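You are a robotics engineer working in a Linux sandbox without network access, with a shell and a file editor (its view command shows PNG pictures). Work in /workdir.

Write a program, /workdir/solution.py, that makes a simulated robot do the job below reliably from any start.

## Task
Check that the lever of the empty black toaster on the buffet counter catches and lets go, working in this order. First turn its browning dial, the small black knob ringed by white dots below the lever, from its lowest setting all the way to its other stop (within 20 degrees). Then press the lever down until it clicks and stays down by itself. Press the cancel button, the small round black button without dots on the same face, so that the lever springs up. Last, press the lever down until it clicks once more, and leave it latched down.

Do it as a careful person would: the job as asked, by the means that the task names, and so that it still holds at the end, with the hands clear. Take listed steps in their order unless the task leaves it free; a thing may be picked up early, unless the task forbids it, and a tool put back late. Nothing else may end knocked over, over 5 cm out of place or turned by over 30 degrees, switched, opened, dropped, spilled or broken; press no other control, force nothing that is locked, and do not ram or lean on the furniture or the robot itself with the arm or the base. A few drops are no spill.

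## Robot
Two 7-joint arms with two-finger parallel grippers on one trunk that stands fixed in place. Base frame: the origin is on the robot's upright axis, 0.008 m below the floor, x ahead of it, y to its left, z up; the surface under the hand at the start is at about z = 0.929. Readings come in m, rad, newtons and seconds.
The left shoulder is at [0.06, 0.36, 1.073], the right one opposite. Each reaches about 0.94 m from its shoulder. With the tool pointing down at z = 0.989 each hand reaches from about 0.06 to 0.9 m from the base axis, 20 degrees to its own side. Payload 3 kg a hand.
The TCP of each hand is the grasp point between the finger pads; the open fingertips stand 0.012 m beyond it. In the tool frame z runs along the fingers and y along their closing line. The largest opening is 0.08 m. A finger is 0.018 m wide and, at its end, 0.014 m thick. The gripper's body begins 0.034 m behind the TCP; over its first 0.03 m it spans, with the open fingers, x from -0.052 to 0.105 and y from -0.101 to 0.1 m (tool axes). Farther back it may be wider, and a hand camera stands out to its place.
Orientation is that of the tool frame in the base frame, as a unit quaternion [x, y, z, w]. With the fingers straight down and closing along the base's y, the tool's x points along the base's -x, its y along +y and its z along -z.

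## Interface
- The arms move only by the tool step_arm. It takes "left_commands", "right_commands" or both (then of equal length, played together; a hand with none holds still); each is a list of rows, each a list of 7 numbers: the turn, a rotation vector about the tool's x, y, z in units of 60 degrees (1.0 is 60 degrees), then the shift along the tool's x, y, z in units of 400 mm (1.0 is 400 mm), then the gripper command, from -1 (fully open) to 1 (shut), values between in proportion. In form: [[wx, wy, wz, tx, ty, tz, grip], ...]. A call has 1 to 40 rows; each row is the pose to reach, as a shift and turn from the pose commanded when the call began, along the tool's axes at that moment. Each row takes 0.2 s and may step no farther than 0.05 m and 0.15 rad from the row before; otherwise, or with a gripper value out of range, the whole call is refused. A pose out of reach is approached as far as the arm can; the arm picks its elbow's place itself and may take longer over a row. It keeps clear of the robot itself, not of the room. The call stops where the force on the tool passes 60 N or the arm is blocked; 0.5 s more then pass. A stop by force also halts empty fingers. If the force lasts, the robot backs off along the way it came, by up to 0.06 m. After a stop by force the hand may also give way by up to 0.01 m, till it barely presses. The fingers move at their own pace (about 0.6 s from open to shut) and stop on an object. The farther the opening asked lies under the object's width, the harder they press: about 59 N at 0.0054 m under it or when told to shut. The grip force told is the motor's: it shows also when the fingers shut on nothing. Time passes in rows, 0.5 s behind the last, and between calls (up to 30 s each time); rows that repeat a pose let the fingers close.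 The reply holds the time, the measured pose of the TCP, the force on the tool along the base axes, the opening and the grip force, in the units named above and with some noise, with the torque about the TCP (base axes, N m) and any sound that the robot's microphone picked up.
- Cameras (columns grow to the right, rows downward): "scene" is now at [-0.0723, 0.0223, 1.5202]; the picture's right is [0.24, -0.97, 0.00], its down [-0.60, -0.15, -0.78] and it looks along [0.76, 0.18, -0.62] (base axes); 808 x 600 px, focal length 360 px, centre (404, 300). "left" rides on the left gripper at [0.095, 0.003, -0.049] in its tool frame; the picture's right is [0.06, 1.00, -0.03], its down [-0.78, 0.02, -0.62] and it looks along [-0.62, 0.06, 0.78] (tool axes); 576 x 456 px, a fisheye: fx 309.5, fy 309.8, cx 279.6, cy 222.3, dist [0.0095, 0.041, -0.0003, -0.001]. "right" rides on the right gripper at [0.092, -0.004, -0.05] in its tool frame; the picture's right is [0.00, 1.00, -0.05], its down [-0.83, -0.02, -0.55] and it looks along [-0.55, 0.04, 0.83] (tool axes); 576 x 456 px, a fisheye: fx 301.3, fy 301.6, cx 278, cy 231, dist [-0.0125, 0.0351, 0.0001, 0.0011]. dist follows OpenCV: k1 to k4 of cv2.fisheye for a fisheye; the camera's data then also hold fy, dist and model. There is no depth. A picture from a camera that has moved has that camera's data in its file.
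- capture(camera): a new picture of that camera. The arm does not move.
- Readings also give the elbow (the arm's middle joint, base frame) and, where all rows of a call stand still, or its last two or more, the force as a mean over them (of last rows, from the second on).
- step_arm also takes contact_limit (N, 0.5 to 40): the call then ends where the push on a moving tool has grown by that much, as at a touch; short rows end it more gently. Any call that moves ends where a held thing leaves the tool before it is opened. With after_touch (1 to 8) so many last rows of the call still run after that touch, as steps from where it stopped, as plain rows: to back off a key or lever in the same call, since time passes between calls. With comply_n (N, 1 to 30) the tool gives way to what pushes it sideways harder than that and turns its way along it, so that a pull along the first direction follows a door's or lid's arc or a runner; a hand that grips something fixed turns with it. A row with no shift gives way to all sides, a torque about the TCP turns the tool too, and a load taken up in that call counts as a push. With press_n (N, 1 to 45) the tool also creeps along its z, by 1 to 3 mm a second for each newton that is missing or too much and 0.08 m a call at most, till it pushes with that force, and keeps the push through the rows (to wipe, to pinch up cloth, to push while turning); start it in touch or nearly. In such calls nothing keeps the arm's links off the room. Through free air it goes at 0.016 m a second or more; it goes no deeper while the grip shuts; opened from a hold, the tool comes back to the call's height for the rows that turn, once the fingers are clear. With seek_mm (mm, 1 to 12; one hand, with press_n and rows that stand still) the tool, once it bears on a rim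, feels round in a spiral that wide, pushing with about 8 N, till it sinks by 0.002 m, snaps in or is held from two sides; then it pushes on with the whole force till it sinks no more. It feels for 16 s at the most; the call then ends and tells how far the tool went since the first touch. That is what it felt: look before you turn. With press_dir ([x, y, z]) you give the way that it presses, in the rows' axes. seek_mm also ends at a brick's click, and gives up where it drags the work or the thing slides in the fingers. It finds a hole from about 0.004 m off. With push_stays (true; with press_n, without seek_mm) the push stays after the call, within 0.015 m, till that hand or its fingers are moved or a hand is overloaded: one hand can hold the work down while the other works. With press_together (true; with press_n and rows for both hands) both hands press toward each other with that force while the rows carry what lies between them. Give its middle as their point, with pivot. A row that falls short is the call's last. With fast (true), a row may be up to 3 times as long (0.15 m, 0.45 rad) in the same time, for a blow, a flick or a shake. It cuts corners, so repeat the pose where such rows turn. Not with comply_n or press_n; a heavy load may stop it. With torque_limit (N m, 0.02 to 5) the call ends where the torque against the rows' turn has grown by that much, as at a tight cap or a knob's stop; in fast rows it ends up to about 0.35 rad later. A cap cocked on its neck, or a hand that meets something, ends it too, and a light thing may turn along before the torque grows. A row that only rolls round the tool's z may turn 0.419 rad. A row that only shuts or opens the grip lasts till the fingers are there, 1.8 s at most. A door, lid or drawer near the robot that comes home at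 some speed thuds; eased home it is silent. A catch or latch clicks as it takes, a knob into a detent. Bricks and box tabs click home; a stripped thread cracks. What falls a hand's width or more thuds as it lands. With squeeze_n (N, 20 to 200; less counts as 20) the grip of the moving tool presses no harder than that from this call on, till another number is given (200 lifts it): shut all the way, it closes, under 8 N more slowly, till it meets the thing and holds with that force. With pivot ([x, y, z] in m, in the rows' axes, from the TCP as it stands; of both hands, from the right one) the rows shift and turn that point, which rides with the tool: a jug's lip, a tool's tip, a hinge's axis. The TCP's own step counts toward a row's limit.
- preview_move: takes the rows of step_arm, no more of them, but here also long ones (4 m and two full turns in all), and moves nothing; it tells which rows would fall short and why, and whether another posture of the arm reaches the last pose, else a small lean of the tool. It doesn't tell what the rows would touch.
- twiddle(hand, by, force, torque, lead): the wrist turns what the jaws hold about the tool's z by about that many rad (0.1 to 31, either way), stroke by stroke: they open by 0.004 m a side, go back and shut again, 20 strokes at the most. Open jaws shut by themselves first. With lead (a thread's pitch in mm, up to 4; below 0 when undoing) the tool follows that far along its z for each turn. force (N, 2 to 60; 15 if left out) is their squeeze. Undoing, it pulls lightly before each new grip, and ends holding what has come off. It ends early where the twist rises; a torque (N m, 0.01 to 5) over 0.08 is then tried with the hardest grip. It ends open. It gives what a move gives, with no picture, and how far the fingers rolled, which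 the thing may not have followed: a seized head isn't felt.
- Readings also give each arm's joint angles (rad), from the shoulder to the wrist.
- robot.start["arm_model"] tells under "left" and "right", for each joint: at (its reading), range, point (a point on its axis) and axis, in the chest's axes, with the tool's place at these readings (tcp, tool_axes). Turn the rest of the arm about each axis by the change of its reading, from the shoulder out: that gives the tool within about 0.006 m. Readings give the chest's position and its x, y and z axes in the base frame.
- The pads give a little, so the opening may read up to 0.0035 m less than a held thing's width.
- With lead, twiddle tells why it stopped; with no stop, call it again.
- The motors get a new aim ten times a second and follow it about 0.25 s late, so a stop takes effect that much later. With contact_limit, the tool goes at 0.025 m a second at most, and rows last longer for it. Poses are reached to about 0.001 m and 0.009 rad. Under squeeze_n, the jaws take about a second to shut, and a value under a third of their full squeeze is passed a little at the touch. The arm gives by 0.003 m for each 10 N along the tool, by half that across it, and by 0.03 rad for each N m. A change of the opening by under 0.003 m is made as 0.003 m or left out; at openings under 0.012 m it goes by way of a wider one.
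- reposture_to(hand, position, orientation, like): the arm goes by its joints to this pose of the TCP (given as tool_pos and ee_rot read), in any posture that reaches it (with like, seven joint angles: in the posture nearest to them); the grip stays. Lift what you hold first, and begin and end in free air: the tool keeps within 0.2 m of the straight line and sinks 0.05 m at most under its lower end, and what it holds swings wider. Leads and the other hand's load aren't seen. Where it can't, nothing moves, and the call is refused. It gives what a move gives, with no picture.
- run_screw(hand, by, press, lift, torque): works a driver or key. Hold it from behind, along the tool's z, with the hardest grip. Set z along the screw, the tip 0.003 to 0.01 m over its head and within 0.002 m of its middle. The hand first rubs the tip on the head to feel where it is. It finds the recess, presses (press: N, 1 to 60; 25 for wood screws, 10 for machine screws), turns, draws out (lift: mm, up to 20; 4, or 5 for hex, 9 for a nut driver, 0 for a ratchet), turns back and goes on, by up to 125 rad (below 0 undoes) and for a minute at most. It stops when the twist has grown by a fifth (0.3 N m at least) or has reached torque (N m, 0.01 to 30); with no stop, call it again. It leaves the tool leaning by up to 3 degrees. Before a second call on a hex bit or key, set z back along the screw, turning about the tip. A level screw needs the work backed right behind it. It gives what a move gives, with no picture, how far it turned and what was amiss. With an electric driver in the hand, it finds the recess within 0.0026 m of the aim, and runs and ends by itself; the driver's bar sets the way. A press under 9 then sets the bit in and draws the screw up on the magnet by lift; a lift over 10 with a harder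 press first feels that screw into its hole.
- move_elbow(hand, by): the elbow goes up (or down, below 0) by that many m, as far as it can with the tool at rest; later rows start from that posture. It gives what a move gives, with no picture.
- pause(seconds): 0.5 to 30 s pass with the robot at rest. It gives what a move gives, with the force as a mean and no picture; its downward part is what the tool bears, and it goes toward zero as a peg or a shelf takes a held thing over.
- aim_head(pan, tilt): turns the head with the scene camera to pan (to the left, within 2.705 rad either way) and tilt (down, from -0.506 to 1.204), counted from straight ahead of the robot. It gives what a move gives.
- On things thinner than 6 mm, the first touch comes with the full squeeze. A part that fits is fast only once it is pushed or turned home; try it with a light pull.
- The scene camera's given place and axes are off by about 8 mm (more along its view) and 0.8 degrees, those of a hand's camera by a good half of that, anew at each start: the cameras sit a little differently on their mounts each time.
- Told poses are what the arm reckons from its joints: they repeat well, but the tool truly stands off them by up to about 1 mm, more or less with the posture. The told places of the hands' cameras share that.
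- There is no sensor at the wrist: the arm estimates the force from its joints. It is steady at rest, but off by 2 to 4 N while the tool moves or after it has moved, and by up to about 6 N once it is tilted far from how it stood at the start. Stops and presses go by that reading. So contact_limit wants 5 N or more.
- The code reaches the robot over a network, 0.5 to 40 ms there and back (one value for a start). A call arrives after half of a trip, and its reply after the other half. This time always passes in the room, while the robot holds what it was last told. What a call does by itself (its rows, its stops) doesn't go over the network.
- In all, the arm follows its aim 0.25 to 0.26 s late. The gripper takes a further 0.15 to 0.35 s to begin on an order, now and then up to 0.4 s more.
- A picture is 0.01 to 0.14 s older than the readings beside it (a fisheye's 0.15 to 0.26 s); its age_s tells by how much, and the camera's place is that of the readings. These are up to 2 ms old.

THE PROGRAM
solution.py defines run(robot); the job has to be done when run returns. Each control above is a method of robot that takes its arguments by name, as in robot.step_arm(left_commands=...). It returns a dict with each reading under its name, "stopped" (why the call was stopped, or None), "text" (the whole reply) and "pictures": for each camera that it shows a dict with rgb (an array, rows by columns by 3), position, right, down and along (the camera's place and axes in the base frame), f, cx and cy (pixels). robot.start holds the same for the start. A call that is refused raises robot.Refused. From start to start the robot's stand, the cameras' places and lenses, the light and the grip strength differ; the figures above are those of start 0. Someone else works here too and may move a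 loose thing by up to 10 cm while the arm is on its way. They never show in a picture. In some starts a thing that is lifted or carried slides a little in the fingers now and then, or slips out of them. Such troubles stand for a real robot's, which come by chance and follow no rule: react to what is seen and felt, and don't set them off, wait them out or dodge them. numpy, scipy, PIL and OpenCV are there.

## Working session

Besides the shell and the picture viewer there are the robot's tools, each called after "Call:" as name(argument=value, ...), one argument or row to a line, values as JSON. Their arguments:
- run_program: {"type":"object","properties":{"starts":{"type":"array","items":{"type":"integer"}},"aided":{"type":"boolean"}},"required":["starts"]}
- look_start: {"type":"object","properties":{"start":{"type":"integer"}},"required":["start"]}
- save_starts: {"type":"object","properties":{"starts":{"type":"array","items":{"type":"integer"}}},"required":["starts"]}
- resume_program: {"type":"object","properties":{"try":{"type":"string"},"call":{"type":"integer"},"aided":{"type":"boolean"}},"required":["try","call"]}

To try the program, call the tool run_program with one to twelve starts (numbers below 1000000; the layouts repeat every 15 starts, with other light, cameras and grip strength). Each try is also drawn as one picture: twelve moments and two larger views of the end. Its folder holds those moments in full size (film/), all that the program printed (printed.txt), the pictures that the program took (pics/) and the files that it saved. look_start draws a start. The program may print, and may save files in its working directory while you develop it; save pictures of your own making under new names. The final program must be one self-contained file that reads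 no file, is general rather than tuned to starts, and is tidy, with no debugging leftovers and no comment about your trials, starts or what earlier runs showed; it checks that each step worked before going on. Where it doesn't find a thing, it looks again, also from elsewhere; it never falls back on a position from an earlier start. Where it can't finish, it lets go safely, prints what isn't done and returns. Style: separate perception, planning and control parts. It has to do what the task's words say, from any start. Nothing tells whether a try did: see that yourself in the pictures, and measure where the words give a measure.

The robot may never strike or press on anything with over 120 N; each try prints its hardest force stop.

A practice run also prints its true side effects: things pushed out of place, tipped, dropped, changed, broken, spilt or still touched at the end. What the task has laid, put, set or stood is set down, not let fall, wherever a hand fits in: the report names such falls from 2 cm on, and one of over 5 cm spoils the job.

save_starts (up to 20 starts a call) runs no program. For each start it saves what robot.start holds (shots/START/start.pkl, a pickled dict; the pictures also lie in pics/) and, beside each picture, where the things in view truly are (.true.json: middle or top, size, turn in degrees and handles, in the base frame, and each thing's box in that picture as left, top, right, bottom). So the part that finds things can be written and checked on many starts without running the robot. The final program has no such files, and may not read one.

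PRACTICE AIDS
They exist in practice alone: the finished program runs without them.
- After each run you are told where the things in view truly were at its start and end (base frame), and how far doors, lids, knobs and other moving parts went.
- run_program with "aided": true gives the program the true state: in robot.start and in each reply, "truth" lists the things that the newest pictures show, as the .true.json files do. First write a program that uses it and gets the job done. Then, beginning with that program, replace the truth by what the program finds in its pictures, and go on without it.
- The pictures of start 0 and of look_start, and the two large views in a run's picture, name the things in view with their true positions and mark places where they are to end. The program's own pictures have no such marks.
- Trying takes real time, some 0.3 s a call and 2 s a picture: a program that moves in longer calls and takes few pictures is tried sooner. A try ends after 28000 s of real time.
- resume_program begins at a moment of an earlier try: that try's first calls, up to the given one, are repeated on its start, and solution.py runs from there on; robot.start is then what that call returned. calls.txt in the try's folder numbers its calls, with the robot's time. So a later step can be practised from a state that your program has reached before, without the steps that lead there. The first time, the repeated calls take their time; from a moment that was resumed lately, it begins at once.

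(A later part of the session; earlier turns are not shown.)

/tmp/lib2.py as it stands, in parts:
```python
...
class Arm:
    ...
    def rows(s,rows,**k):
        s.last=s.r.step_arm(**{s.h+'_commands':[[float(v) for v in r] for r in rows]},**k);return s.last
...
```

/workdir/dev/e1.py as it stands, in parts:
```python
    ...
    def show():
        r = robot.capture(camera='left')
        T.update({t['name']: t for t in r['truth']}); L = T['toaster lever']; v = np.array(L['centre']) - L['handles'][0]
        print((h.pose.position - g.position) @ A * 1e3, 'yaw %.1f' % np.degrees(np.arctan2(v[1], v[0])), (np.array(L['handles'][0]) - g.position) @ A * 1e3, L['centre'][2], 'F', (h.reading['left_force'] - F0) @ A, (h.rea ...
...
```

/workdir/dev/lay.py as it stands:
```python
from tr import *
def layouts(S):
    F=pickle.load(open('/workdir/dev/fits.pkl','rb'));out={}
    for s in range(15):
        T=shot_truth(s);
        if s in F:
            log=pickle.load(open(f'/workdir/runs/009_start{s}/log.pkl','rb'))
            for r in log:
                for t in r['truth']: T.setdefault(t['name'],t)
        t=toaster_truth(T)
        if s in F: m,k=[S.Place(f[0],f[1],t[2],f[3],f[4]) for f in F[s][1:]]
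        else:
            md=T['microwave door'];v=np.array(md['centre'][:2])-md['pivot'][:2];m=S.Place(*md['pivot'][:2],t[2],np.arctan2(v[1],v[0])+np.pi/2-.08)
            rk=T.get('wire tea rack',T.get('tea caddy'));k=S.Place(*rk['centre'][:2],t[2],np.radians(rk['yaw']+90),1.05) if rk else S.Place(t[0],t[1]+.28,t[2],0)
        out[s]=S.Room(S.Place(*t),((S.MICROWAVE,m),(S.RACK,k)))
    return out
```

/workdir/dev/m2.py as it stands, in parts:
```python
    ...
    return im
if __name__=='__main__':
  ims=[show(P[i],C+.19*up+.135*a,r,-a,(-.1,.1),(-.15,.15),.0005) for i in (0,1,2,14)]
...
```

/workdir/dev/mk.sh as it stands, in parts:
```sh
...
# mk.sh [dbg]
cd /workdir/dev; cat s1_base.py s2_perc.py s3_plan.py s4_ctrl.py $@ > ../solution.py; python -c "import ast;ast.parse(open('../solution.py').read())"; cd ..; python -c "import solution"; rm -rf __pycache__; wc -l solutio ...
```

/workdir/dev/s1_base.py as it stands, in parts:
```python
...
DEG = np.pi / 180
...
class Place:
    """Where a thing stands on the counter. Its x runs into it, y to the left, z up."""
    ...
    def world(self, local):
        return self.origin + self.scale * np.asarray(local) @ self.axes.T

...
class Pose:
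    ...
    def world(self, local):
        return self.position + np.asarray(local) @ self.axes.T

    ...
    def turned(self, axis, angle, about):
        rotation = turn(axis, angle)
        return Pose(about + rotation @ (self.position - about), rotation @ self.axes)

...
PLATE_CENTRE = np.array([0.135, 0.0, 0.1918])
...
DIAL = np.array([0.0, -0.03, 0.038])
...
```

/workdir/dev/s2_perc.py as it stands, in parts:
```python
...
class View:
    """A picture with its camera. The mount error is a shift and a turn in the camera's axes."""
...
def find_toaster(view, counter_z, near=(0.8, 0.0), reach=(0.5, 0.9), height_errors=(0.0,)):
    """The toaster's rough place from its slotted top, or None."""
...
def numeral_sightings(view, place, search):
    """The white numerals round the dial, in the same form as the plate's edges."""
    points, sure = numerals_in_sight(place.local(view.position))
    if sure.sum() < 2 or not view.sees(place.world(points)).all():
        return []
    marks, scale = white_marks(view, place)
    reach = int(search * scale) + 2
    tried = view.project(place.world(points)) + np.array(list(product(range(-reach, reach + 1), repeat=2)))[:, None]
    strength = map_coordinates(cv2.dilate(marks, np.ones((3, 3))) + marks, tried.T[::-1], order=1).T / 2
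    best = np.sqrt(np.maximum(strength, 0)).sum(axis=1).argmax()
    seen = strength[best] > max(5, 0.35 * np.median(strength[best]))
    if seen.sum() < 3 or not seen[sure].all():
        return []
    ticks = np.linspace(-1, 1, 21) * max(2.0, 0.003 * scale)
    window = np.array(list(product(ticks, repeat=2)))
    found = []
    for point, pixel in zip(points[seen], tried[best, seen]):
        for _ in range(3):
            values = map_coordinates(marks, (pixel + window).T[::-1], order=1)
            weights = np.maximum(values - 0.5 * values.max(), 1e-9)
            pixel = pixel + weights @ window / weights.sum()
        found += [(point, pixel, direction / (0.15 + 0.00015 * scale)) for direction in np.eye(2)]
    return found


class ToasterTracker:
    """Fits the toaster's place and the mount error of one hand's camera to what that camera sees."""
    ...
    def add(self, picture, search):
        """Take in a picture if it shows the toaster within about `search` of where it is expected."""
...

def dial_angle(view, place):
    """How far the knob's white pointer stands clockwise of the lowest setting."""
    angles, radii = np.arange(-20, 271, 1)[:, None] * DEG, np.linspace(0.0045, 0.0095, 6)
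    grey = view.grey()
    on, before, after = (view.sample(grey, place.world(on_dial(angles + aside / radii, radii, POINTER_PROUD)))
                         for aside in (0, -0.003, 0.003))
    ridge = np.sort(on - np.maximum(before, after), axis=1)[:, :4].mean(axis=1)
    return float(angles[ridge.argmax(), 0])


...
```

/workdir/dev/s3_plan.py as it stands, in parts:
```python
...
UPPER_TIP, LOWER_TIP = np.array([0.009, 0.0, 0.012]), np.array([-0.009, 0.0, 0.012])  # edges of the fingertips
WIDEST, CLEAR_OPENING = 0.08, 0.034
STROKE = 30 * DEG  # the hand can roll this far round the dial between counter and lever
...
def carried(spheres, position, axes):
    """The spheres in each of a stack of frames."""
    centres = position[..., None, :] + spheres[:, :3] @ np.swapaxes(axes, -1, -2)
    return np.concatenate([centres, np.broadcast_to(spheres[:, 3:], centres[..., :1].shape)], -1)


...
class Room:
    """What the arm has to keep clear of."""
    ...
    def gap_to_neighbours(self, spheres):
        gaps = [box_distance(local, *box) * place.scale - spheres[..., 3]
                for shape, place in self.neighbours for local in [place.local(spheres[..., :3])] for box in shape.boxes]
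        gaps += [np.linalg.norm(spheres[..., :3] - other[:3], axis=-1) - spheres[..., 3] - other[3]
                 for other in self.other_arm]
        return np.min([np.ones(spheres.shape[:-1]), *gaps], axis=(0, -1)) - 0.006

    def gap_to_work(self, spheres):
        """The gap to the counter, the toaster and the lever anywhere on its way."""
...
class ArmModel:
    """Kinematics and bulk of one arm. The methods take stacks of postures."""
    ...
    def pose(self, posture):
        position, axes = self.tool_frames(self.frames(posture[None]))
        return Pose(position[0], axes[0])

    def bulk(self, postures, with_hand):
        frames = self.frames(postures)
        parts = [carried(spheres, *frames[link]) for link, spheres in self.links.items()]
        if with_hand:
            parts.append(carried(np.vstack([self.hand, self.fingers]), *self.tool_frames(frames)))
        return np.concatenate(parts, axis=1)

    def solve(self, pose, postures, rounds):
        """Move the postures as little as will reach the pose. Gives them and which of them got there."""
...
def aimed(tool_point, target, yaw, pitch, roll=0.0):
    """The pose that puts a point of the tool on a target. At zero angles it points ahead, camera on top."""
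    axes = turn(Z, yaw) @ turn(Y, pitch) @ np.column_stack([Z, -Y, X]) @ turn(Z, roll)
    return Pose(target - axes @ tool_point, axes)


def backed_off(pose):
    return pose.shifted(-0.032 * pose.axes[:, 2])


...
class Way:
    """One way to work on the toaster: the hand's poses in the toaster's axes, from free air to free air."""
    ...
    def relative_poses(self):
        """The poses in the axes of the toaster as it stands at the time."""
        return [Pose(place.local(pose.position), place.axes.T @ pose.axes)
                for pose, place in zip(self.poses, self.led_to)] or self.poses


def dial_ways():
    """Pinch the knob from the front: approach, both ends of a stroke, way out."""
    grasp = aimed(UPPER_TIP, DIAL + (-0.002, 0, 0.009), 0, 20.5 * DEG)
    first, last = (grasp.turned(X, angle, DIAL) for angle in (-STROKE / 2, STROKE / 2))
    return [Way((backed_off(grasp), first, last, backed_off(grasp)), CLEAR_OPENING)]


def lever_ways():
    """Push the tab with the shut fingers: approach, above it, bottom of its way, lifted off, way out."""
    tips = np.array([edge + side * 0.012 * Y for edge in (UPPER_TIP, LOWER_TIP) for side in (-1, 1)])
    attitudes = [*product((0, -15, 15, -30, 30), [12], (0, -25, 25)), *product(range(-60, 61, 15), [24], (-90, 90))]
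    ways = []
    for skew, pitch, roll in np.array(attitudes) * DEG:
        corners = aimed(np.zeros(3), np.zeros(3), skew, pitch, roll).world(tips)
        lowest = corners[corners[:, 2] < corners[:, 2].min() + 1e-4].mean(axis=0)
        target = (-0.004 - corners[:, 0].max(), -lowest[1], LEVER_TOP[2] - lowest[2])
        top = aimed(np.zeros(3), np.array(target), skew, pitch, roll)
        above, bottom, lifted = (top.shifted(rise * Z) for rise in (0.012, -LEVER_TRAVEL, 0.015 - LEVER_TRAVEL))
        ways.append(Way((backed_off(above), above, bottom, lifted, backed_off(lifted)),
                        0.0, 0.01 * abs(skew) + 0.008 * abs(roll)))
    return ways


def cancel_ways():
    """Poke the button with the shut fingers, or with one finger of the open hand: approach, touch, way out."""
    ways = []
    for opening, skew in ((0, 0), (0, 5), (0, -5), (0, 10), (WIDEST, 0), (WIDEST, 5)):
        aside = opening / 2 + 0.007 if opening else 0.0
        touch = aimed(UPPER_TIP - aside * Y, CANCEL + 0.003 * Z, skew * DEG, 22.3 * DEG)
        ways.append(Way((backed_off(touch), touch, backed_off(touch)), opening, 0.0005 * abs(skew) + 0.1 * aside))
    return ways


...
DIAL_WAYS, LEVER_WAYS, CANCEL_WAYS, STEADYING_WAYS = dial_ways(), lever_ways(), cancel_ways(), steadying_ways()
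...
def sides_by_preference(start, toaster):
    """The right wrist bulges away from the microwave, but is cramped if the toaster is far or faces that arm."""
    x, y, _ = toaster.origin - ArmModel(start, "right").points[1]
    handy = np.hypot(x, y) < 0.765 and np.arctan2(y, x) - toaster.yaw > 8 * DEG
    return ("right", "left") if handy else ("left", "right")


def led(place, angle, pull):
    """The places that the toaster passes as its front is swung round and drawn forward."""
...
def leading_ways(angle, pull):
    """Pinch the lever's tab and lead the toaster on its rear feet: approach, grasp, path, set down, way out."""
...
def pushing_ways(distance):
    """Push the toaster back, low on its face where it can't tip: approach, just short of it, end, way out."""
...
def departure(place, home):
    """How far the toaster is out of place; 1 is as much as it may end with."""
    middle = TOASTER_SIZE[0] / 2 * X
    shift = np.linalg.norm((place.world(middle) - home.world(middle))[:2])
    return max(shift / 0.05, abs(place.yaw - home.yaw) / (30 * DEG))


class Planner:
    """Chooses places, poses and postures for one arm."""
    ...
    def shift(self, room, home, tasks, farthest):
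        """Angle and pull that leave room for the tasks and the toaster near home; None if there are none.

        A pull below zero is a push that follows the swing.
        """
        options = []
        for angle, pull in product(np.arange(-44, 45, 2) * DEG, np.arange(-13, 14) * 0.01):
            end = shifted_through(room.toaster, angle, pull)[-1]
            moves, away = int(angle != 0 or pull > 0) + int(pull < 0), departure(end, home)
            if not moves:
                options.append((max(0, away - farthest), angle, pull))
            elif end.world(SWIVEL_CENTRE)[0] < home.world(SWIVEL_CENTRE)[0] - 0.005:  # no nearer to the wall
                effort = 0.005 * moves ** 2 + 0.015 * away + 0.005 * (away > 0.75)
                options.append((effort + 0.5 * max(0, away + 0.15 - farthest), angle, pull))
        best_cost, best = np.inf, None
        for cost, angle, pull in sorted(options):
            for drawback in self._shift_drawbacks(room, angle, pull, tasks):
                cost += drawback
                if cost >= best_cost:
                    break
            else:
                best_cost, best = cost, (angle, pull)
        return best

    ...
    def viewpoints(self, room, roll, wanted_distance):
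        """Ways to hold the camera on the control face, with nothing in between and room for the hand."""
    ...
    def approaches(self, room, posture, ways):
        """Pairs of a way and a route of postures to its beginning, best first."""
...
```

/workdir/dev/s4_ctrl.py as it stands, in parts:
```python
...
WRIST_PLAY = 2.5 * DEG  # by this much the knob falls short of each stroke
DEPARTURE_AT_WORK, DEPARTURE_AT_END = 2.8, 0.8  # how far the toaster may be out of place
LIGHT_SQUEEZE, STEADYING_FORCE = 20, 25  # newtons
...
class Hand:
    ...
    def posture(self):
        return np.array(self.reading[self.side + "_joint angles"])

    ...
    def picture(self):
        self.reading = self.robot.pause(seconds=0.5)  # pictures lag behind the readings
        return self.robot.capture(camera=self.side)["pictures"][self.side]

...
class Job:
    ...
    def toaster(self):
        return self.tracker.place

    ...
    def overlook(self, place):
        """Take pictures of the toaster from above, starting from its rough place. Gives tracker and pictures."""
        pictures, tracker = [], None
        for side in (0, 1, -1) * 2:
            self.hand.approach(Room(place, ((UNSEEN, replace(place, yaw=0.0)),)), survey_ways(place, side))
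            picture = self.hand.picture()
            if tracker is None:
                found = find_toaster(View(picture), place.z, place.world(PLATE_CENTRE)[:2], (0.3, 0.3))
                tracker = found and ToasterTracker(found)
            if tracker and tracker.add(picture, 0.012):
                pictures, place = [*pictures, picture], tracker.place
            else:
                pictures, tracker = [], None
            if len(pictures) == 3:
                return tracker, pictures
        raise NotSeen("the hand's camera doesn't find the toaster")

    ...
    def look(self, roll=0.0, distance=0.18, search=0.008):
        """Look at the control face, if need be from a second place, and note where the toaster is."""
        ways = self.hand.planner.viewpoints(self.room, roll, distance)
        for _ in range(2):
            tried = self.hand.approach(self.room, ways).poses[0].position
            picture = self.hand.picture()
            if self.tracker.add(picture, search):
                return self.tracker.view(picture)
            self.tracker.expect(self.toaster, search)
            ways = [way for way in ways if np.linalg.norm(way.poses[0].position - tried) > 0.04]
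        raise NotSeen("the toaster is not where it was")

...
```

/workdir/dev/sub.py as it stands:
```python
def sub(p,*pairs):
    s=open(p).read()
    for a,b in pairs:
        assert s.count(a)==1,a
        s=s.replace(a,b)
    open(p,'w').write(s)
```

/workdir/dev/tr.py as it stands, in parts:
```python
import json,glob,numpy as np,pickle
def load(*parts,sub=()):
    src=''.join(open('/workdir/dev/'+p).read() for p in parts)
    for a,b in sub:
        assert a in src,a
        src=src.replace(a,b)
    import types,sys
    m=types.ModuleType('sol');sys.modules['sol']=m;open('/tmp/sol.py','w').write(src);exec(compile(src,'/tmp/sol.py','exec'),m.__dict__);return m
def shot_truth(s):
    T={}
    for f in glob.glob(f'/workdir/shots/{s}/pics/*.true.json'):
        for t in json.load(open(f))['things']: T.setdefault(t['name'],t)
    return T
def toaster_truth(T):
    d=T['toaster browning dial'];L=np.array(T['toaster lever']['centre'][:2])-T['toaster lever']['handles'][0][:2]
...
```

```bash
cd /workdir; python dev/rep.py 027; cat dev/sh.py; grep -E "^(LOOK|REF)" runs/027_start65/o.txt | cut -c1-150 | head -14; ls runs/027_start65/pics | head -20
```

```text
33 D-1/0.0 None0.00 D0/0.0 (-6,10)0.00 ^ (0,0)0.32 D256/250.0 ^ (0,0)0.34 v v pop ^ ^ (0,0)0.32 v | F13 sc0.10 [4.8 0.7 1.6 0.7]
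38 D0/0.0 (-10,30)0.00 ^ (0,0)0.84 D252/250.0 ^ (0,0)0.84 v v pop ^ ^ (0,-20)0.84 ^ (0,0)0.57 v | F16 sc0.11 [1.4 1.2 0.1 0.5]
44 D1/0.0 (28,10)0.00 ^ (0,0)1.28 D251/250.0 ^ (0,0)1.28 v v pop ^ ^ (-18,0)1.28 ^ REF (0,0)0.74 REF REF ^ (0,0)0.73 v | F13 sc0.09 [3.4 1.1 0.7 0.6]
45 D2/0.0 (-12,20)0.00 ^ (0,0)0.66 D253/250.0 ^ (0,0)0.65 v v pop ^ ^ (0,0)0.66 v | F14 sc0.10 [1.6 0.8 0.2 0.2]
50 D0/0.0 (-26,50)0.00 ^ (0,0)1.78 D251/250.0 ^ (0,0)1.80 v v pop ^ ^ (30,0)1.77 ^ LOST17 (0,0)0.65 LOST19 v | F13 sc0.13 [1.2 4.4 0.  8.6]
55 D1/0.0 (-6,120)0.00 ^ (0,0)2.49 D253/250.0 ^ (0,0)2.49 v v pop ^ ^ (0,-110)2.50 ^ (0,0)0.44 v | F12 sc0.08 [0.8 0.3 0.3 0.6]
58 D2/0.0 (38,10)0.00 ^ (0,0)1.71 D252/250.0 ^ (0,0)1.70 v v pop ^ ^ (-28,0)1.71 ^ (0,0)0.88 v | F25 sc0.11 [1.7 0.4 0.7 0.4]
59 D1/0.0 (32,10)0.00 ^ (0,0)1.51 D251/250.0 ^ (0,0)1.50 v v pop ^ ^ (-24,0)1.52 ^ (0,0)0.33 v | F13 sc0.10 [1.4 1.  0.4 0.5]
60 D2/0.0 (-14,10)0.00 ^ (2,30)0.77 ^ (0,0)1.02 D253/249.9 ^ (0,0)1.03 v v pop ^ ^ (0,-30)1.00 ^ (0,0)0.56 v | F11 sc0.10 [1.2 1.  0.3 0.3]
65 LOST2 LOST5 LOST8 LOST11 LOST14 LOST17 LOST20 LOST23 LOST26 LOST29 LOST32 LOST35 | F3 sc0.00 [2.3 1.2 8.5 0.2]
70 D0/0.0 (-8,110)0.00 ^ (0,0)2.28 D254/250.0 ^ (0,0)2.30 v v pop ^ ^ (0,-100)2.29 ^ (0,0)0.49 v | F13 sc0.09 [0.7 0.7 0.9 0.7]
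73 D3/0.0 (38,10)0.00 ^ (0,0)1.78 D249/250.0 ^ (0,0)1.78 v v pop ^ ^ (-32,0)1.76 ^ (0,0)0.27 v | F12 sc0.10 [1.1 0.8 0.1 0.4]
import sys;from v import *;from tr import *
S=load('s1_base.py','s2_perc.py');ims=[]
for a in sys.argv[1:]:
    run,idx=a.split(':');L=pickle.load(open(f'../runs/{run}/log.pkl','rb'))
    for i in idx.split(','):
        e=L[int(i)];im=gam(e['pic']['rgb']).copy();V=S.View(e['pic'],e['values'][4:]);P=S.Place(*e['values'][:4])
        for u in V.project(P.world(np.vstack([S.on_dial(S.NUMERAL_ANGLES,S.NUMERAL_RADIUS),S.CANCEL,S.LEVER_TOP]))): cv2.circle(im,tuple(np.rint(u).astype(int)),2,(255,0,0),-1)
        ims.append(im)
tile(ims,min(4,len(ims)),'../pics/a.png',(400,317))
LOOK 0 True 44 err [ 0.76  0.07 -7.32 -0.05] at [714.62 198.17 920.68  39.6 ] mnt [-0.06  0.3  -0.54  0.36  1.14  1.43]
LOOK 1 True 36 err [-0.18 -0.59 -7.1  -0.01] at [713.68 197.51 920.9   39.64] mnt [-0.23 -0.22 -1.55  0.19  0.41  0.86]
LOOK 2 False 0 err [-0.18 -0.59 -7.1  -0.01] at [713.68 197.51 920.9   39.64] mnt [-0.23 -0.22 -1.55  0.19  0.41  0.86]
LOOK 3 True 44 err [ 1.28  0.17 -8.2  -0.07] at [715.14 198.27 919.8   39.58] mnt [-0.03  0.15 -0.24  0.43  1.71  2.07]
LOOK 4 True 36 err [-0.   -0.54 -7.93  0.01] at [713.86 197.56 920.07  39.66] mnt [-0.16 -0.42 -1.38  0.52  0.88  1.16]
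LOOK 5 False 0 err [-0.   -0.54 -7.93  0.01] at [713.86 197.56 920.07  39.66] mnt [-0.16 -0.42 -1.38  0.52  0.88  1.16]
LOOK 6 True 44 err [ 1.36  0.11 -7.83 -0.04] at [715.22 198.21 920.17  39.61] mnt [-0.07  0.37 -0.65 -0.38  1.07  1.44]
LOOK 7 True 36 err [ 0.54 -1.09 -7.42  0.01] at [714.4  197.01 920.58  39.66] mnt [-0.52 -0.04 -1.25 -0.55 -0.37  1.1 ]
LOOK 8 False 0 err [ 0.54 -1.09 -7.42  0.01] at [714.4  197.01 920.58  39.66] mnt [-0.52 -0.04 -1.25 -0.55 -0.37  1.1 ]
LOOK 9 True 44 err [ 1.9  -0.31 -8.1   0.08] at [715.76 197.79 919.9   39.73] mnt [-0.02  0.09 -0.15 -0.23  0.83  1.08]
LOOK 10 True 36 err [ 0.98 -0.99 -7.88  0.11] at [714.84 197.11 920.12  39.76] mnt [-0.24 -0.31 -0.92 -0.12  0.06  0.66]
LOOK 11 False 0 err [ 0.98 -0.99 -7.88  0.11] at [714.84 197.11 920.12  39.76] mnt [-0.24 -0.31 -0.92 -0.12  0.06  0.66]
LOOK 12 True 44 err [ 1.59 -0.17 -7.82  0.03] at [715.45 197.93 920.18  39.67] mnt [-0.07  0.37 -0.65 -0.27  1.01  1.36]
LOOK 13 True 36 err [ 0.43 -0.81 -7.63  0.09] at [714.29 197.29 920.37  39.74] mnt [-0.18 -0.13 -1.63 -0.04  0.27  0.56]
000_left.json
000_left.png
000_right.json
000_right.png
000_scene.json
000_scene.png
007_scene.json
007_scene.png
014_left.json
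014_left.png
017_left.json
017_left.png
022_left.json
022_left.png
026_left.json
026_left.png
029_left.json
029_left.png
034_left.json
034_left.png
```

```bash
cd /workdir/dev; python sh.py 027_start65:0,1,2 027_start50:17,18,19,20 027_start33:6; grep -E "^(LOOK|NEIGH|SHIFT)" ../runs/027_start33/o.txt | cut -c1-130 | grep -v LOOK; grep -E "^(LOOK|EXP|SHIFT)" ../runs/027_start50/o.txt | tail -17 | cut -c1-100;  grep -E -A22 "^SHIFT \(30" ../runs/027_start50/o.txt | sed -E 's/mnt.*//; s/q \[[^]]*\]//' | grep step| cut -c1-150
```

```text
NEIGH [ 557.05 -107.59  916.85] 5 1.00 score 0.188
NEIGH [641.88 316.52 916.85] 7 1.10 score 0.170
NEIGH [ 554.71 -108.93  925.54] 5 1.00 score 0.107
NEIGH [638.58 316.63 925.54] 8 1.09 score 0.112
SHIFT None dep 0.00 [[], [0], [0]]
NEIGH [ 558.55 -109.08  926.08] 5 1.00 score 0.176
NEIGH [647.03 321.41 926.08] 9 1.10 score 0.150
NEIGH [ 557.88 -110.56  925.18] 5 1.00 score 0.099
NEIGH [638.17 320.65 925.18] 8 1.10 score 0.117
SHIFT (-6, 10) dep 0.00 [[], [0], [0]]
SHIFT (0, 0) dep 0.32 [[1], [2], [0]]
SHIFT (0, 0) dep 0.34 [[2], [0]]
SHIFT (0, 0) dep 0.32 [[0]]
LOOK 15 True 8 err [-0.82 -0.18  0.01 -0.24] at [616.75 284.95 928.01  20.11] mnt [ 3.24 -0.53  6.12
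SHIFT (30, 0) dep 1.77 [[0]]
LOOK 16 True 8 err [-0.76 -0.11 -0.   -0.26] at [616.81 285.02 928.    20.08] mnt [ 3.22 -0.6   6.22
EXPECT [616.81 285.02 928.    20.08]
EXPECT [630.55 253.91 928.    27.59]
EXPECT [648.23 224.86 928.    35.09]
EXPECT [669.56 198.36 928.    42.59]
EXPECT [694.16 174.88 928.    50.09]
EXPECT [694.16 174.88 928.    50.09]
LOOK 17 False 0 err [ 0.03  4.4  -0.    8.61] at [694.16 174.88 928.    50.09] mnt [ 3.22 -0.6   6.2
EXPECT [694.16 174.88 928.    50.09]
LOOK 18 True 6 err [-0.12 -0.58 -0.01  0.36] at [694.01 169.9  927.99  41.84] mnt [ 3.22 -0.62  6.26
SHIFT (0, 0) dep 0.65 [[37]]
EXPECT [694.01 169.9  927.99  41.84]
LOOK 19 False 0 err [-0.12 -0.58 -0.01  0.36] at [694.01 169.9  927.99  41.84] mnt [ 3.22 -0.62  6.2
EXPECT [694.01 169.9  927.99  41.84]
LOOK 20 True 8 err [-0.37 -0.48 -0.01 -0.25] at [693.76 170.   927.99  41.23] mnt [ 3.24 -0.62  6.3 
   step l 255.5 {'contact_limit': 7} [ 597.3  283.4 1085.8] F [-2.7  0.6  0. ] M [ 0.   -0.11  0.03] 0.034   
   step l 257.7 {'squeeze_n': 20} [ 597.4  283.4 1085.6] F [-2.5  0.3  0. ] M [-0.05 -0.32  0.03] 0.0146   
   step l 258.6 {'contact_limit': 30} [ 597.7  284.2 1089.7] F [-0.8  2.4 -9.7] M [-0.23 -0.47  0.07] 0.0144   
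   step l 260.7 {'contact_limit': 30} [ 610.5  250.1 1091.8] F [-4.   3.6 -8. ] M [-0.32 -0.67  0.33] 0.0139   
   step l 262.7 {'contact_limit': 30} [ 628.3  219.  1092.4] F [-5.5  2.6 -6.9] M [-0.41 -0.69  0.22] 0.0139   
   step l 264.7 {'contact_limit': 30} [ 651.6  190.7 1092.1] F [-5.7  3.1 -7.6] M [-0.27 -0.7   0.19] 0.0139   
   step l 266.6 {'contact_limit': 30} [ 677.3  164.5 1092.1] F [ -5.3   4.1 -11.4] M [-0.37 -0.85  0.3 ] 0.0139   
   step l 267.4  [ 675.6  163.3 1087.3] F [-7.3  1.7 -8. ] M [-0.22 -1.02  0.38] 0.0139   
   step l 268.5 {'squeeze_n': 20} [ 677.5  163.7 1086.1] F [-2.5 -0.1 -3.2] M [-0.08 -0.36 -0.01] 0.0339   
   step l 269.9  [ 646.   169.3 1092.8] F [-1.6  1.2 -2.9] M [-0.02 -0.51 -0.06] 0.0339   
```

View /workdir/pics/a.png

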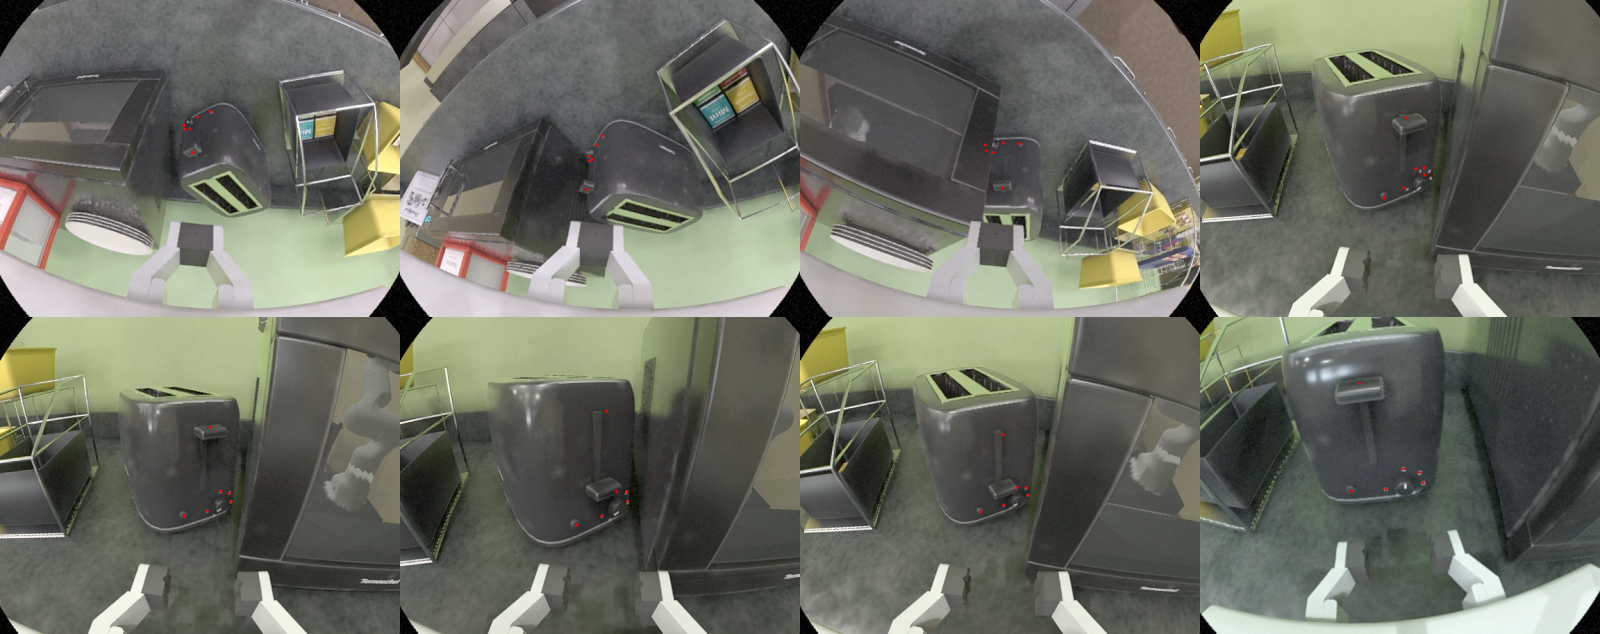

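```bash
cd /workdir/dev; grep -E -A28 "^SHIFT \((-28|38)" ../runs/027_start58/o.txt | sed -E 's/mnt.*//; s/q \[[^]]*\]//' | grep -E "step|LOOK"| cut -c1-130; grep -E "^EXPECT" ../runs/027_start58/o.txt | tail -3; grep -B1 REFUSED ../runs/027_start44/o.txt | cut -c1-230; cat > g2.py <<'E'
from lay import *
import json,glob
np.set_printoptions(precision=1,suppress=True,linewidth=160)
S=load('s1_base.py','s2_perc.py','s3_plan.py')
seen={}
for d in sorted(glob.glob('../runs/02[457]_start*')):
    s=int(d.split('start')[1])
    for h in ('left','right'):
        f=sorted(glob.glob(d+f'/pics/*_{h}.json'))
        j=json.load(open(f[0]))
        if s==33 and h=='right': print(list(j))
E
python g2.py
```

```text
LOOK 8 True 37 err [-1.06 -0.16 -0.67 -0.1 ] at [685.15 157.   915.33 -47.88] 
   step l 134.2 {'contact_limit': 7} [ 668.9  167.4 1073. ] F [ 0.3  0.1 -0.8] M [ 0.32  0.01 -0.52] 0.034   
   step l 136.9 {'squeeze_n': 20} [ 668.5  167.4 1073.7] F [0.2 0.4 1.5] M [ 0.44 -0.39 -0.6 ] 0.0112   
   step l 137.7 {'contact_limit': 30} [ 669.   167.2 1074.3] F [ 4.4 -1.9 -9.5] M [ 0.37 -0.41 -0.4 ] 0.0112   
   step l 140.0 {'contact_limit': 30} [ 635.6  137.1 1076.7] F [ 0.3  3.6 -7. ] M [ 0.57 -0.4  -0.48] 0.0112   
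   step l 142.4 {'contact_limit': 30} [ 608.8   98.9 1077.1] F [-1.9  3.3 -8.2] M [ 0.76 -0.54 -0.39] 0.0112   
   step l 144.8 {'contact_limit': 30} [ 588.7   57.3 1078. ] F [-0.5  4.2 -8.2] M [ 0.62 -0.41 -0.42] 0.0112   
   step l 147.1 {'contact_limit': 30} [ 574.8   12.7 1078.7] F [-2.5  3.3 -6.3] M [ 0.61 -0.34 -0.25] 0.0112   
   step l 147.8  [ 571.8   12.3 1073.9] F [-9.2  5.3 -1.5] M [ 0.41 -0.45 -0.36] 0.0112   
   step l 149.8 {'squeeze_n': 20} [ 571.8   12.3 1074. ] F [ 1.6 -1.7 -1.2] M [ 0.32 -0.01 -0.36] 0.034   
   step l 151.1  [ 544.1    5.3 1074.6] F [ 2.1  0.8 -0.5] M [ 0.32 -0.05 -0.61] 0.034   
LOOK 16 True 8 err [-1.37 -0.12 -0.43  0.14] at [588.99  14.39 915.57 -10.15] 
   step l 277.4 {'contact_limit': 7} [ 569.8   14.9 1073.2] F [ 1.2  0.  -1.2] M [ 0.17 -0.12 -0.5 ] 0.034   
   step l 279.9 {'squeeze_n': 20} [ 569.9   15.1 1073.9] F [-1.1  2.4  0. ] M [ 0.22 -0.56 -0.6 ] 0.0109   
   step l 280.7 {'contact_limit': 30} [ 570.7   14.5 1075.8] F [  6.   -2.3 -11.9] M [ 0.32 -0.48 -0.61] 0.0112   
   step l 282.6 {'contact_limit': 30} [ 571.7   44.6 1080.1] F [-10.8  -1.8  -0.5] M [ 0.4  -0.36 -0.99] 0.0109   
   step l 284.4 {'contact_limit': 30} [ 581.    78.  1082.5] F [-19.3   4.5   3.7] M [ 0.55 -0.61 -0.84] 0.0109   
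   step l 286.3 {'contact_limit': 30} [ 597.1  109.9 1082.2] F [-18.9   5.2   4.6] M [ 0.53 -0.44 -0.82] 0.0109   
   step l 288.2 {'contact_limit': 30} [ 617.2  140.  1082.6] F [-17.4   6.8   4.6] M [ 0.55 -0.42 -0.75] 0.0109   
   step l 288.9  [ 616.1  141.5 1077.8] F [-21.2  11.9   7. ] M [ 0.49 -0.57 -0.58] 0.0109   
   step l 291.0 {'squeeze_n': 20} [ 614.   143.3 1078.5] F [-3.7  4.5  1.5] M [ 0.34  0.04 -0.8 ] 0.0337   
   step l 292.3  [ 591.5  138.3 1075.8] F [1.4 1.2 1. ] M [ 0.2   0.02 -0.72] 0.034   
LOOK 17 True 38 err [-1.23 -0.2  -0.41 -0.05] at [627.91 138.9  915.59 -39.7 ] 
EXPECT [640.46 129.18 915.57 -38.15]
EXPECT [640.46 129.18 915.57 -38.15]
EXPECT [627.91 138.9  915.59 -39.7 ]
   repo r 270.9  [ 473.5  174.  1122.1] F [-3.1  0.7  1.3] M [-0.27  0.51  0.  ] 0.0342 q [ 0.99  0.36  0.24  1.89 -1.79  1.5  -0.04]  
REFUSED reposture_to it found no way there; nothing moved
--
DONE make_room
REFUSED reposture_to it found no way there; nothing moved
REFUSED reposture_to it found no way there; nothing moved
['position', 'right', 'down', 'along', 'f', 'cx', 'cy', 'fy', 'dist', 'model', 'age_s']
```

Call:
save_starts(
  starts=[33,44,58,50,65,20,21,22,23,24,25,26,27,28,29,30,31,32,34,35],
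)

```text
shots/33: start.pkl, pics/000_scene.true.json, pics/000_right.true.json, pics/000_left.true.json
shots/44: start.pkl, pics/000_scene.true.json, pics/000_right.true.json, pics/000_left.true.json
shots/58: start.pkl, pics/000_scene.true.json, pics/000_right.true.json, pics/000_left.true.json
shots/50: start.pkl, pics/000_scene.true.json, pics/000_right.true.json, pics/000_left.true.json
shots/65: start.pkl, pics/000_scene.true.json, pics/000_right.true.json, pics/000_left.true.json
shots/20: start.pkl, pics/000_scene.true.json, pics/000_right.true.json, pics/000_left.true.json
shots/21: start.pkl, pics/000_scene.true.json, pics/000_right.true.json, pics/000_left.true.json
shots/22: start.pkl, pics/000_scene.true.json, pics/000_right.true.json, pics/000_left.true.json
shots/23: start.pkl, pics/000_scene.true.json, pics/000_right.true.json, pics/000_left.true.json
shots/24: start.pkl, pics/000_scene.true.json, pics/000_right.true.json, pics/000_left.true.json
shots/25: start.pkl, pics/000_scene.true.json, pics/000_right.true.json, pics/000_left.true.json
shots/26: start.pkl, pics/000_scene.true.json, pics/000_right.true.json, pics/000_left.true.json
shots/27: start.pkl, pics/000_scene.true.json, pics/000_right.true.json, pics/000_left.true.json
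shots/28: start.pkl, pics/000_scene.true.json, pics/000_right.true.json, pics/000_left.true.json
shots/29: start.pkl, pics/000_scene.true.json, pics/000_right.true.json, pics/000_left.true.json
shots/30: start.pkl, pics/000_scene.true.json, pics/000_right.true.json, pics/000_left.true.json
shots/31: start.pkl, pics/000_scene.true.json, pics/000_right.true.json, pics/000_left.true.json
shots/32: start.pkl, pics/000_scene.true.json, pics/000_right.true.json, pics/000_left.true.json
shots/34: start.pkl, pics/000_scene.true.json, pics/000_right.true.json, pics/000_left.true.json
shots/35: start.pkl, pics/000_scene.true.json, pics/000_right.true.json, pics/000_left.true.json
```

```bash
cd /workdir/dev; cat > g2.py <<'E'
from lay import *
import json,glob
np.set_printoptions(precision=1,suppress=True,linewidth=160)
S=load('s1_base.py','s2_perc.py','s3_plan.py');D=S.DEG
r=S.Room(S.Place(0,0,0,0));rows=[]
for d in sorted(glob.glob('../shots/*')):
    st=pickle.load(open(d+'/start.pkl','rb'))
    for h in ('left','right'):
        arm=S.ArmModel(st,h)
        def gap(w):
            P=w.relative_poses();return r.gap_to_work(S.carried(arm.hand,np.array([p.position for p in P]),np.array([p.axes for p in P]))).min()*1e3
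        rows.append((gap(S.DIAL_WAYS[0]),d[9:],h,arm.lens*1e3,np.array([gap(w) for w in S.CANCEL_WAYS]),sum(gap(w)>-1 for w in S.LEVER_WAYS),np.array([gap(w) for w in S.pushing_ways(.05)])))
rows.sort(key=lambda r:r[0])
for x in rows[:8]+rows[-2:]: print('%.1f'%x[0],*x[1:])
L=np.array([x[3] for x in rows]);print(L.min(0),L.max(0),L.mean(0),L.std(0),len(L)); print(np.min([x[4] for x in rows],0),np.min([x[6] for x in rows],0))
E
python g2.py
```

```text
-3.2 33 right [ 86.6   0.9 -40.8] [ 0.4 -1.5  2.3 -3.4 -4.3 -7.8] 29 [ 6.5 14.  15.  17.3 17.3]
-0.6 30 left [ 92.6   3.  -45.8] [ 1.  -0.8  2.9 -2.4 -1.6 -4.9] 29 [12.2 18.6 21.  17.3 17.3]
0.1 26 left [ 89.1  -5.1 -45.2] [ 5.4  4.8  5.4  2.9 -1.3 -5.1] 29 [11.1 21.  16.3 17.3 17.3]
0.6 24 right [ 88.2   4.6 -45.4] [ 1.4 -0.3  3.2 -1.9  0.1 -3. ] 29 [11.2 16.4 21.  17.3 17.3]
0.7 15 right [ 87.3  -4.4 -45.2] [ 5.4  4.8  5.4  2.9 -0.6 -4.5] 29 [10.9 20.7 16.1 17.3 17.3]
0.7 35 left [ 91.3   2.  -46.7] [ 2.7  0.9  4.6 -0.8 -0.5 -4. ] 29 [12.9 19.5 21.  17.3 17.3]
0.8 24 left [ 85.3  -1.2 -44.5] [ 4.7  2.8  5.4  1.  -0.5 -4.4] 29 [10.2 17.9 16.7 17.3 17.3]
0.8 34 right [ 89.6   3.9 -46.2] [ 1.9  0.2  3.7 -1.4  0.  -3.1] 29 [12.1 17.7 21.  17.3 17.3]
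6.0 29 right [ 87.1   5.4 -50.7] [5.4 4.4 5.4 3.  5.4 2.2] 30 [16.4 20.7 21.  17.3 17.3]
6.1 19 left [ 87.1   3.3 -50.9] [5.4 5.3 5.4 3.8 5.1 1.6] 30 [16.6 21.  21.  17.3 17.3]
[ 82.5  -5.8 -51.2] [ 94.9   7.5 -40.8] [ 88.8   1.  -47.9] [3.2 3.5 2. ] 80
[ 0.4 -1.5  2.3 -3.4 -4.3 -7.8] [ 6.5 14.  15.  17.3 17.3]
```

```bash
cd /workdir/dev; cat > g3.py <<'E'
from lay import *
np.set_printoptions(precision=1,suppress=True,linewidth=160)
S=load('s1_base.py','s2_perc.py','s3_plan.py');D=S.DEG
r=S.Room(S.Place(0,0,0,0))
arm=S.ArmModel(pickle.load(open('../shots/33/start.pkl','rb')),'right')
for pitch in (20.5,19.5,18.5,17.5):
  o=[]
  for a,b in ((-15,15),(-12,12),(-9,9),(-5,14),(0,14)):
    g=S.aimed(S.UPPER_TIP,S.DIAL+(-.002,0,.009),0,pitch*D);P=[g.turned(S.X,x*D,S.DIAL) for x in np.linspace(a,b,5)]
    B=S.carried(arm.hand,np.array([p.position for p in P]),np.array([p.axes for p in P])).reshape(-1,4)
    G=r.gap_to_work(B[:,None]);hi=B[:,2]>.1
    o.append('%d..%d cam %.1f low %.1f'%(a,b,G[hi].min()*1e3,G[~hi].min()*1e3))
  print(pitch,' | '.join(o))
E
python g3.py
```

```text
20.5 -15..15 cam -3.2 low 7.0 | -12..12 cam -3.2 low 7.3 | -9..9 cam -3.2 low 7.7 | -5..14 cam -2.2 low 7.1 | 0..14 cam 2.5 low 7.1
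19.5 -15..15 cam -1.5 low 5.7 | -12..12 cam -1.5 low 6.0 | -9..9 cam -1.5 low 6.4 | -5..14 cam -0.6 low 5.8 | 0..14 cam 3.8 low 5.8
18.5 -15..15 cam 0.2 low 4.5 | -12..12 cam 0.2 low 4.7 | -9..9 cam 0.2 low 5.0 | -5..14 cam 1.0 low 4.6 | 0..14 cam 5.1 low 4.6
17.5 -15..15 cam 1.8 low 3.2 | -12..12 cam 1.8 low 3.5 | -9..9 cam 1.8 low 3.8 | -5..14 cam 2.6 low 3.3 | 0..14 cam 6.4 low 3.3
```

```bash
cd /workdir/dev; nproc; python - <<'E'
from sub import sub
sub('s3_plan.py',
('''    grasp = aimed(UPPER_TIP, DIAL + (-0.002, 0, 0.009), 0, 20.5 * DEG)
    first, last = (grasp.turned(X, angle, DIAL) for angle in (-STROKE / 2, STROKE / 2))
    return [Way((backed_off(grasp), first, last, backed_off(grasp)), CLEAR_OPENING)]
''','''    ways = []
    for flatter in (0, 1.5, 3, 4):  # for a camera that sits far forward on its bracket
        grasp = aimed(UPPER_TIP, DIAL + (-0.002, 0, 0.009), 0, (20.5 - flatter) * DEG)
        first, last = (grasp.turned(X, angle, DIAL) for angle in (-STROKE / 2, STROKE / 2))
        ways.append(Way((backed_off(grasp), first, last, backed_off(grasp)), CLEAR_OPENING, 0.003 * flatter))
    return ways
'''),
("((0, 0), (0, 5), (0, -5), (0, 10), (WIDEST, 0), (WIDEST, 5))","((0, 0), (0, 5), (0, -5), (0, 10), (0, -10), (WIDEST, 0), (WIDEST, 5))"),
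('''"""The right wrist bulges away from the microwave, but is cramped if the toaster is far or faces that arm."""''',
 '''"""The right wrist bulges away from the microwave, but is cramped if the toaster is far off or much turned."""'''),
("np.arctan2(y, x) - toaster.yaw > 8 * DEG","8 * DEG < np.arctan2(y, x) - toaster.yaw < 70 * DEG"),
("options.append((max(0, away - farthest), angle, pull))","options.append((20 * max(0, away - farthest) ** 3, angle, pull))"),
("0.005 * moves ** 2 +","0.005 * moves +"),
("effort + 0.5 * max(0, away + 0.15 - farthest)","effort + 20 * max(0, away + 0.12 - farthest) ** 3"),
)
sub('s4_ctrl.py',
("2.8, 0.8  # how far the toaster may be out of place","2.7, 0.75  # how far the toaster may well be out of place"),
('''            picture = self.hand.picture()
            if tracker is None:
                found = find_toaster(View(picture), place.z, place.world(PLATE_CENTRE)[:2], (0.3, 0.3))
                tracker = found and ToasterTracker(found)
            if tracker and tracker.add(picture, 0.012):
                pictures, place = [*pictures, picture], tracker.place
            else:
                pictures, tracker = [], None
            if len(pictures) == 3:
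                return tracker, pictures
''','''            picture = self.hand.picture()
            pictures.append(picture)
            if not (tracker and tracker.add(picture, 0.012)):
                tracker = track_toaster(picture, place) or tracker
            if tracker:
                place = tracker.place
                if len(pictures) >= 3 and len(tracker.looks) >= 2:
                    return tracker, pictures[-3:]
'''),
('''"""Look at the control face, if need be from a second place, and note where the toaster is."""''',
 '''"""Look at the control face, if need be from other places, and note where the toaster is."""'''),
("""        for _ in range(2):
            tried""","""        for _ in range(3):
            tried"""))
sub('s2_perc.py',
('''def dial_angle(view, place):''','''def track_toaster(picture, near):
    """A new tracker, begun from a picture of the toaster's top somewhere near a place; None if it doesn't show."""
    found = find_toaster(View(picture), near.z, near.world(PLATE_CENTRE)[:2], (0.3, 0.3))
    tracker = found and ToasterTracker(found)
    return tracker if tracker and tracker.add(picture, 0.012) else None


def dial_angle(view, place):'''))
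E
./mk.sh dbg.py
cat > mc.py <<'E'
import os;os.environ['OMP_NUM_THREADS']=os.environ['OPENBLAS_NUM_THREADS']='1'
from lay import *
import time,sys,glob,multiprocessing as mp
S=load('s1_base.py','s2_perc.py','s3_plan.py');L=layouts(S);D=S.DEG;ST=sorted(glob.glob('../shots/*/start.pkl'))
def one(a):
    s,seed=a;g=np.random.default_rng(seed*100+s);r0=L[s];st=pickle.load(open(ST[g.integers(len(ST))],'rb'))
    r0=S.replace(r0,neighbours=tuple((sh,S.replace(p,x=p.x+g.normal(0,.003),y=p.y+g.normal(0,.003),yaw=p.yaw+g.normal(0,1.2*D))) for sh,p in r0.neighbours))
    h=S.sides_by_preference(st,r0.toaster)[0]
    arm=S.ArmModel(st,h);P=S.Planner(arm);q=np.array(st[h+'_joint angles']);r=r0;o=[]
    q=arm.solve(S.aimed(np.zeros(3),r.toaster.origin+(-.2,0,.35),0,70*D,np.pi),q[None],30)[0][0]
    def go(ways,tag):
        nonlocal q
        for w,rt in P.approaches(r,q,ways):
            q=rt[-1];Q=[q]
            for p in w.poses[1:]: q=arm.solve(r.toaster.pose(p),q[None],8)[0][0];Q.append(q)
            Q=np.array(Q);gp=r.gap(arm.bulk(Q,False)).min();hg=r.gap_to_neighbours(arm.bulk(Q,True)).min()
            if hg<.005 or gp<.008: o.append('%s(h%d g%d)'%(tag,hg*1e3,gp*1e3))
            return
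        o.append(tag+'FAIL')
    for tasks,far in (((S.DIAL_WAYS,S.CANCEL_WAYS,S.LEVER_WAYS),2.7),((S.LEVER_WAYS,),.75)):
        for k in range(6):
            sh=P.shift(r,r0.toaster,tasks,far)
            if sh is None: o.append('NOSHIFT');break
            if not any(sh): break
            o.append('[%d %d]'%(round(sh[0]/D),round(sh[1]*1e3)))
            if sh[0] or sh[1]>0:
                sh=(sh[0],max(sh[1],0));go(S.leading_ways(*sh),'S');e=(-.003-abs(g.normal(0,.025))*abs(sh[0]),g.normal(0,.002),0);ye=g.normal(0,.1)*abs(sh[0])+g.normal(0,.3)*sh[1]
            else: go(S.pushing_ways(-sh[1]),'P');e=(g.normal(0,.002),g.normal(0,.002),0);ye=g.normal(0,.4)*sh[1]
            t=S.led(r.toaster,*sh)[-1];x,y,_=t.world(e)
            r=S.replace(r,toaster=S.replace(t,x=x,y=y,yaw=t.yaw+ye));o.append('%.2f'%S.departure(r.toaster,r0.toaster));go(P.viewpoints(r,0,.28),'v')
        else: o.append('LOOP')
        for tag,ways in zip('DCL'[-len(tasks):],tasks): go(P.viewpoints(r,0,.18),'v');go(ways,tag)
        o.append('|')
    return '%d %s '%(s,h[0])+' '.join(o)
if __name__=='__main__':
    with mp.Pool() as p:
        for l in p.imap(one,[(int(s),k) for s in sys.argv[2:] for k in range(int(sys.argv[1]))]): print(l,flush=True)
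E
time python mc.py 6 0 5 10 13 14
```

```text
2
1307 solution.py
0 l [-12 20] 0.71 | |
0 l [-12 20] 0.84 | [14 0] 0.66 |
0 l [-12 20] 0.79 | |
0 l [-12 20] 0.75 | |
0 l [-12 40] 1.14 | [6 -40] 1.18 [0 -50] 0.23 |
0 l [-10 30] 0.78 | |
5 l [-26 40] 1.72 | [28 0] 1.29 [-16 -70] S(h-1 g84) 1.92 [0 -80] P(h2 g36) 0.89 [12 0] 0.37 |
5 l [-26 40] 1.67 | [14 -50] 1.57 [0 -70] 0.86 [10 0] 0.31 |
5 l [-26 40] 1.75 | [14 -50] 1.50 [-2 -60] 1.61 [0 -60] P(h0 g43) 1.00 [10 0] 0.61 |
5 l [-26 50] 1.57 | [12 -40] 1.39 [0 -50] 0.69 |
5 l [-26 40] 1.51 | [14 -40] 1.29 [2 -40] 1.28 [0 -50] P(h-2 g35) 0.78 |
5 l [-26 50] 1.62 | [12 -50] 1.58 [0 -50] 0.68 |
10 l [-6 120] 2.52 | [0 -100] 0.55 |
10 l [-8 120] 2.57 | [0 -100] 0.58 |
10 l [-8 110] 2.38 | [0 -100] 0.37 |
10 l [-8 110] 2.36 | [0 -100] 0.47 |
10 l [-4 130] 2.70 | [-6 -110] 2.80 [0 -110] 0.70 |
10 l [-6 130] 2.68 | [0 -110] 0.64 |
13 l [38 10] S(h-2 g73) 1.60 | [-28 0] 0.64 |
13 l [38 10] S(h1 g74) 1.65 | [-32 0] 0.78 |
13 l NOSHIFT DFAIL CFAIL LFAIL | NOSHIFT LFAIL |
13 l NOSHIFT DFAIL CFAIL LFAIL | [8 10] S(h-2 g62) 0.48 |
13 l [38 10] S(h0 g75) 1.84 | [-34 0] 0.82 L(h4 g95) |
13 l NOSHIFT DFAIL CFAIL LFAIL | [6 10] 0.35 [4 0] 0.52 |
14 l [30 10] 1.45 | [-22 0] 0.60 |
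14 l [30 20] 1.50 | [-22 0] 0.68 |
14 l [30 20] 1.32 | [-24 0] 0.85 |
14 l [30 30] 1.53 | [-26 0] S(h2 g76) 0.84 L(h0 g67) |
14 l [30 20] 1.57 | [-26 0] 0.93 [14 -30] 1.32 [0 -40] PFAIL 0.77 |
14 l [30 20] S(h-1 g36) 1.50 | [-22 0] 0.91 L(h-2 g64) |
real	5m53.565s
user	11m33.326s
sys	0m0.270s
```

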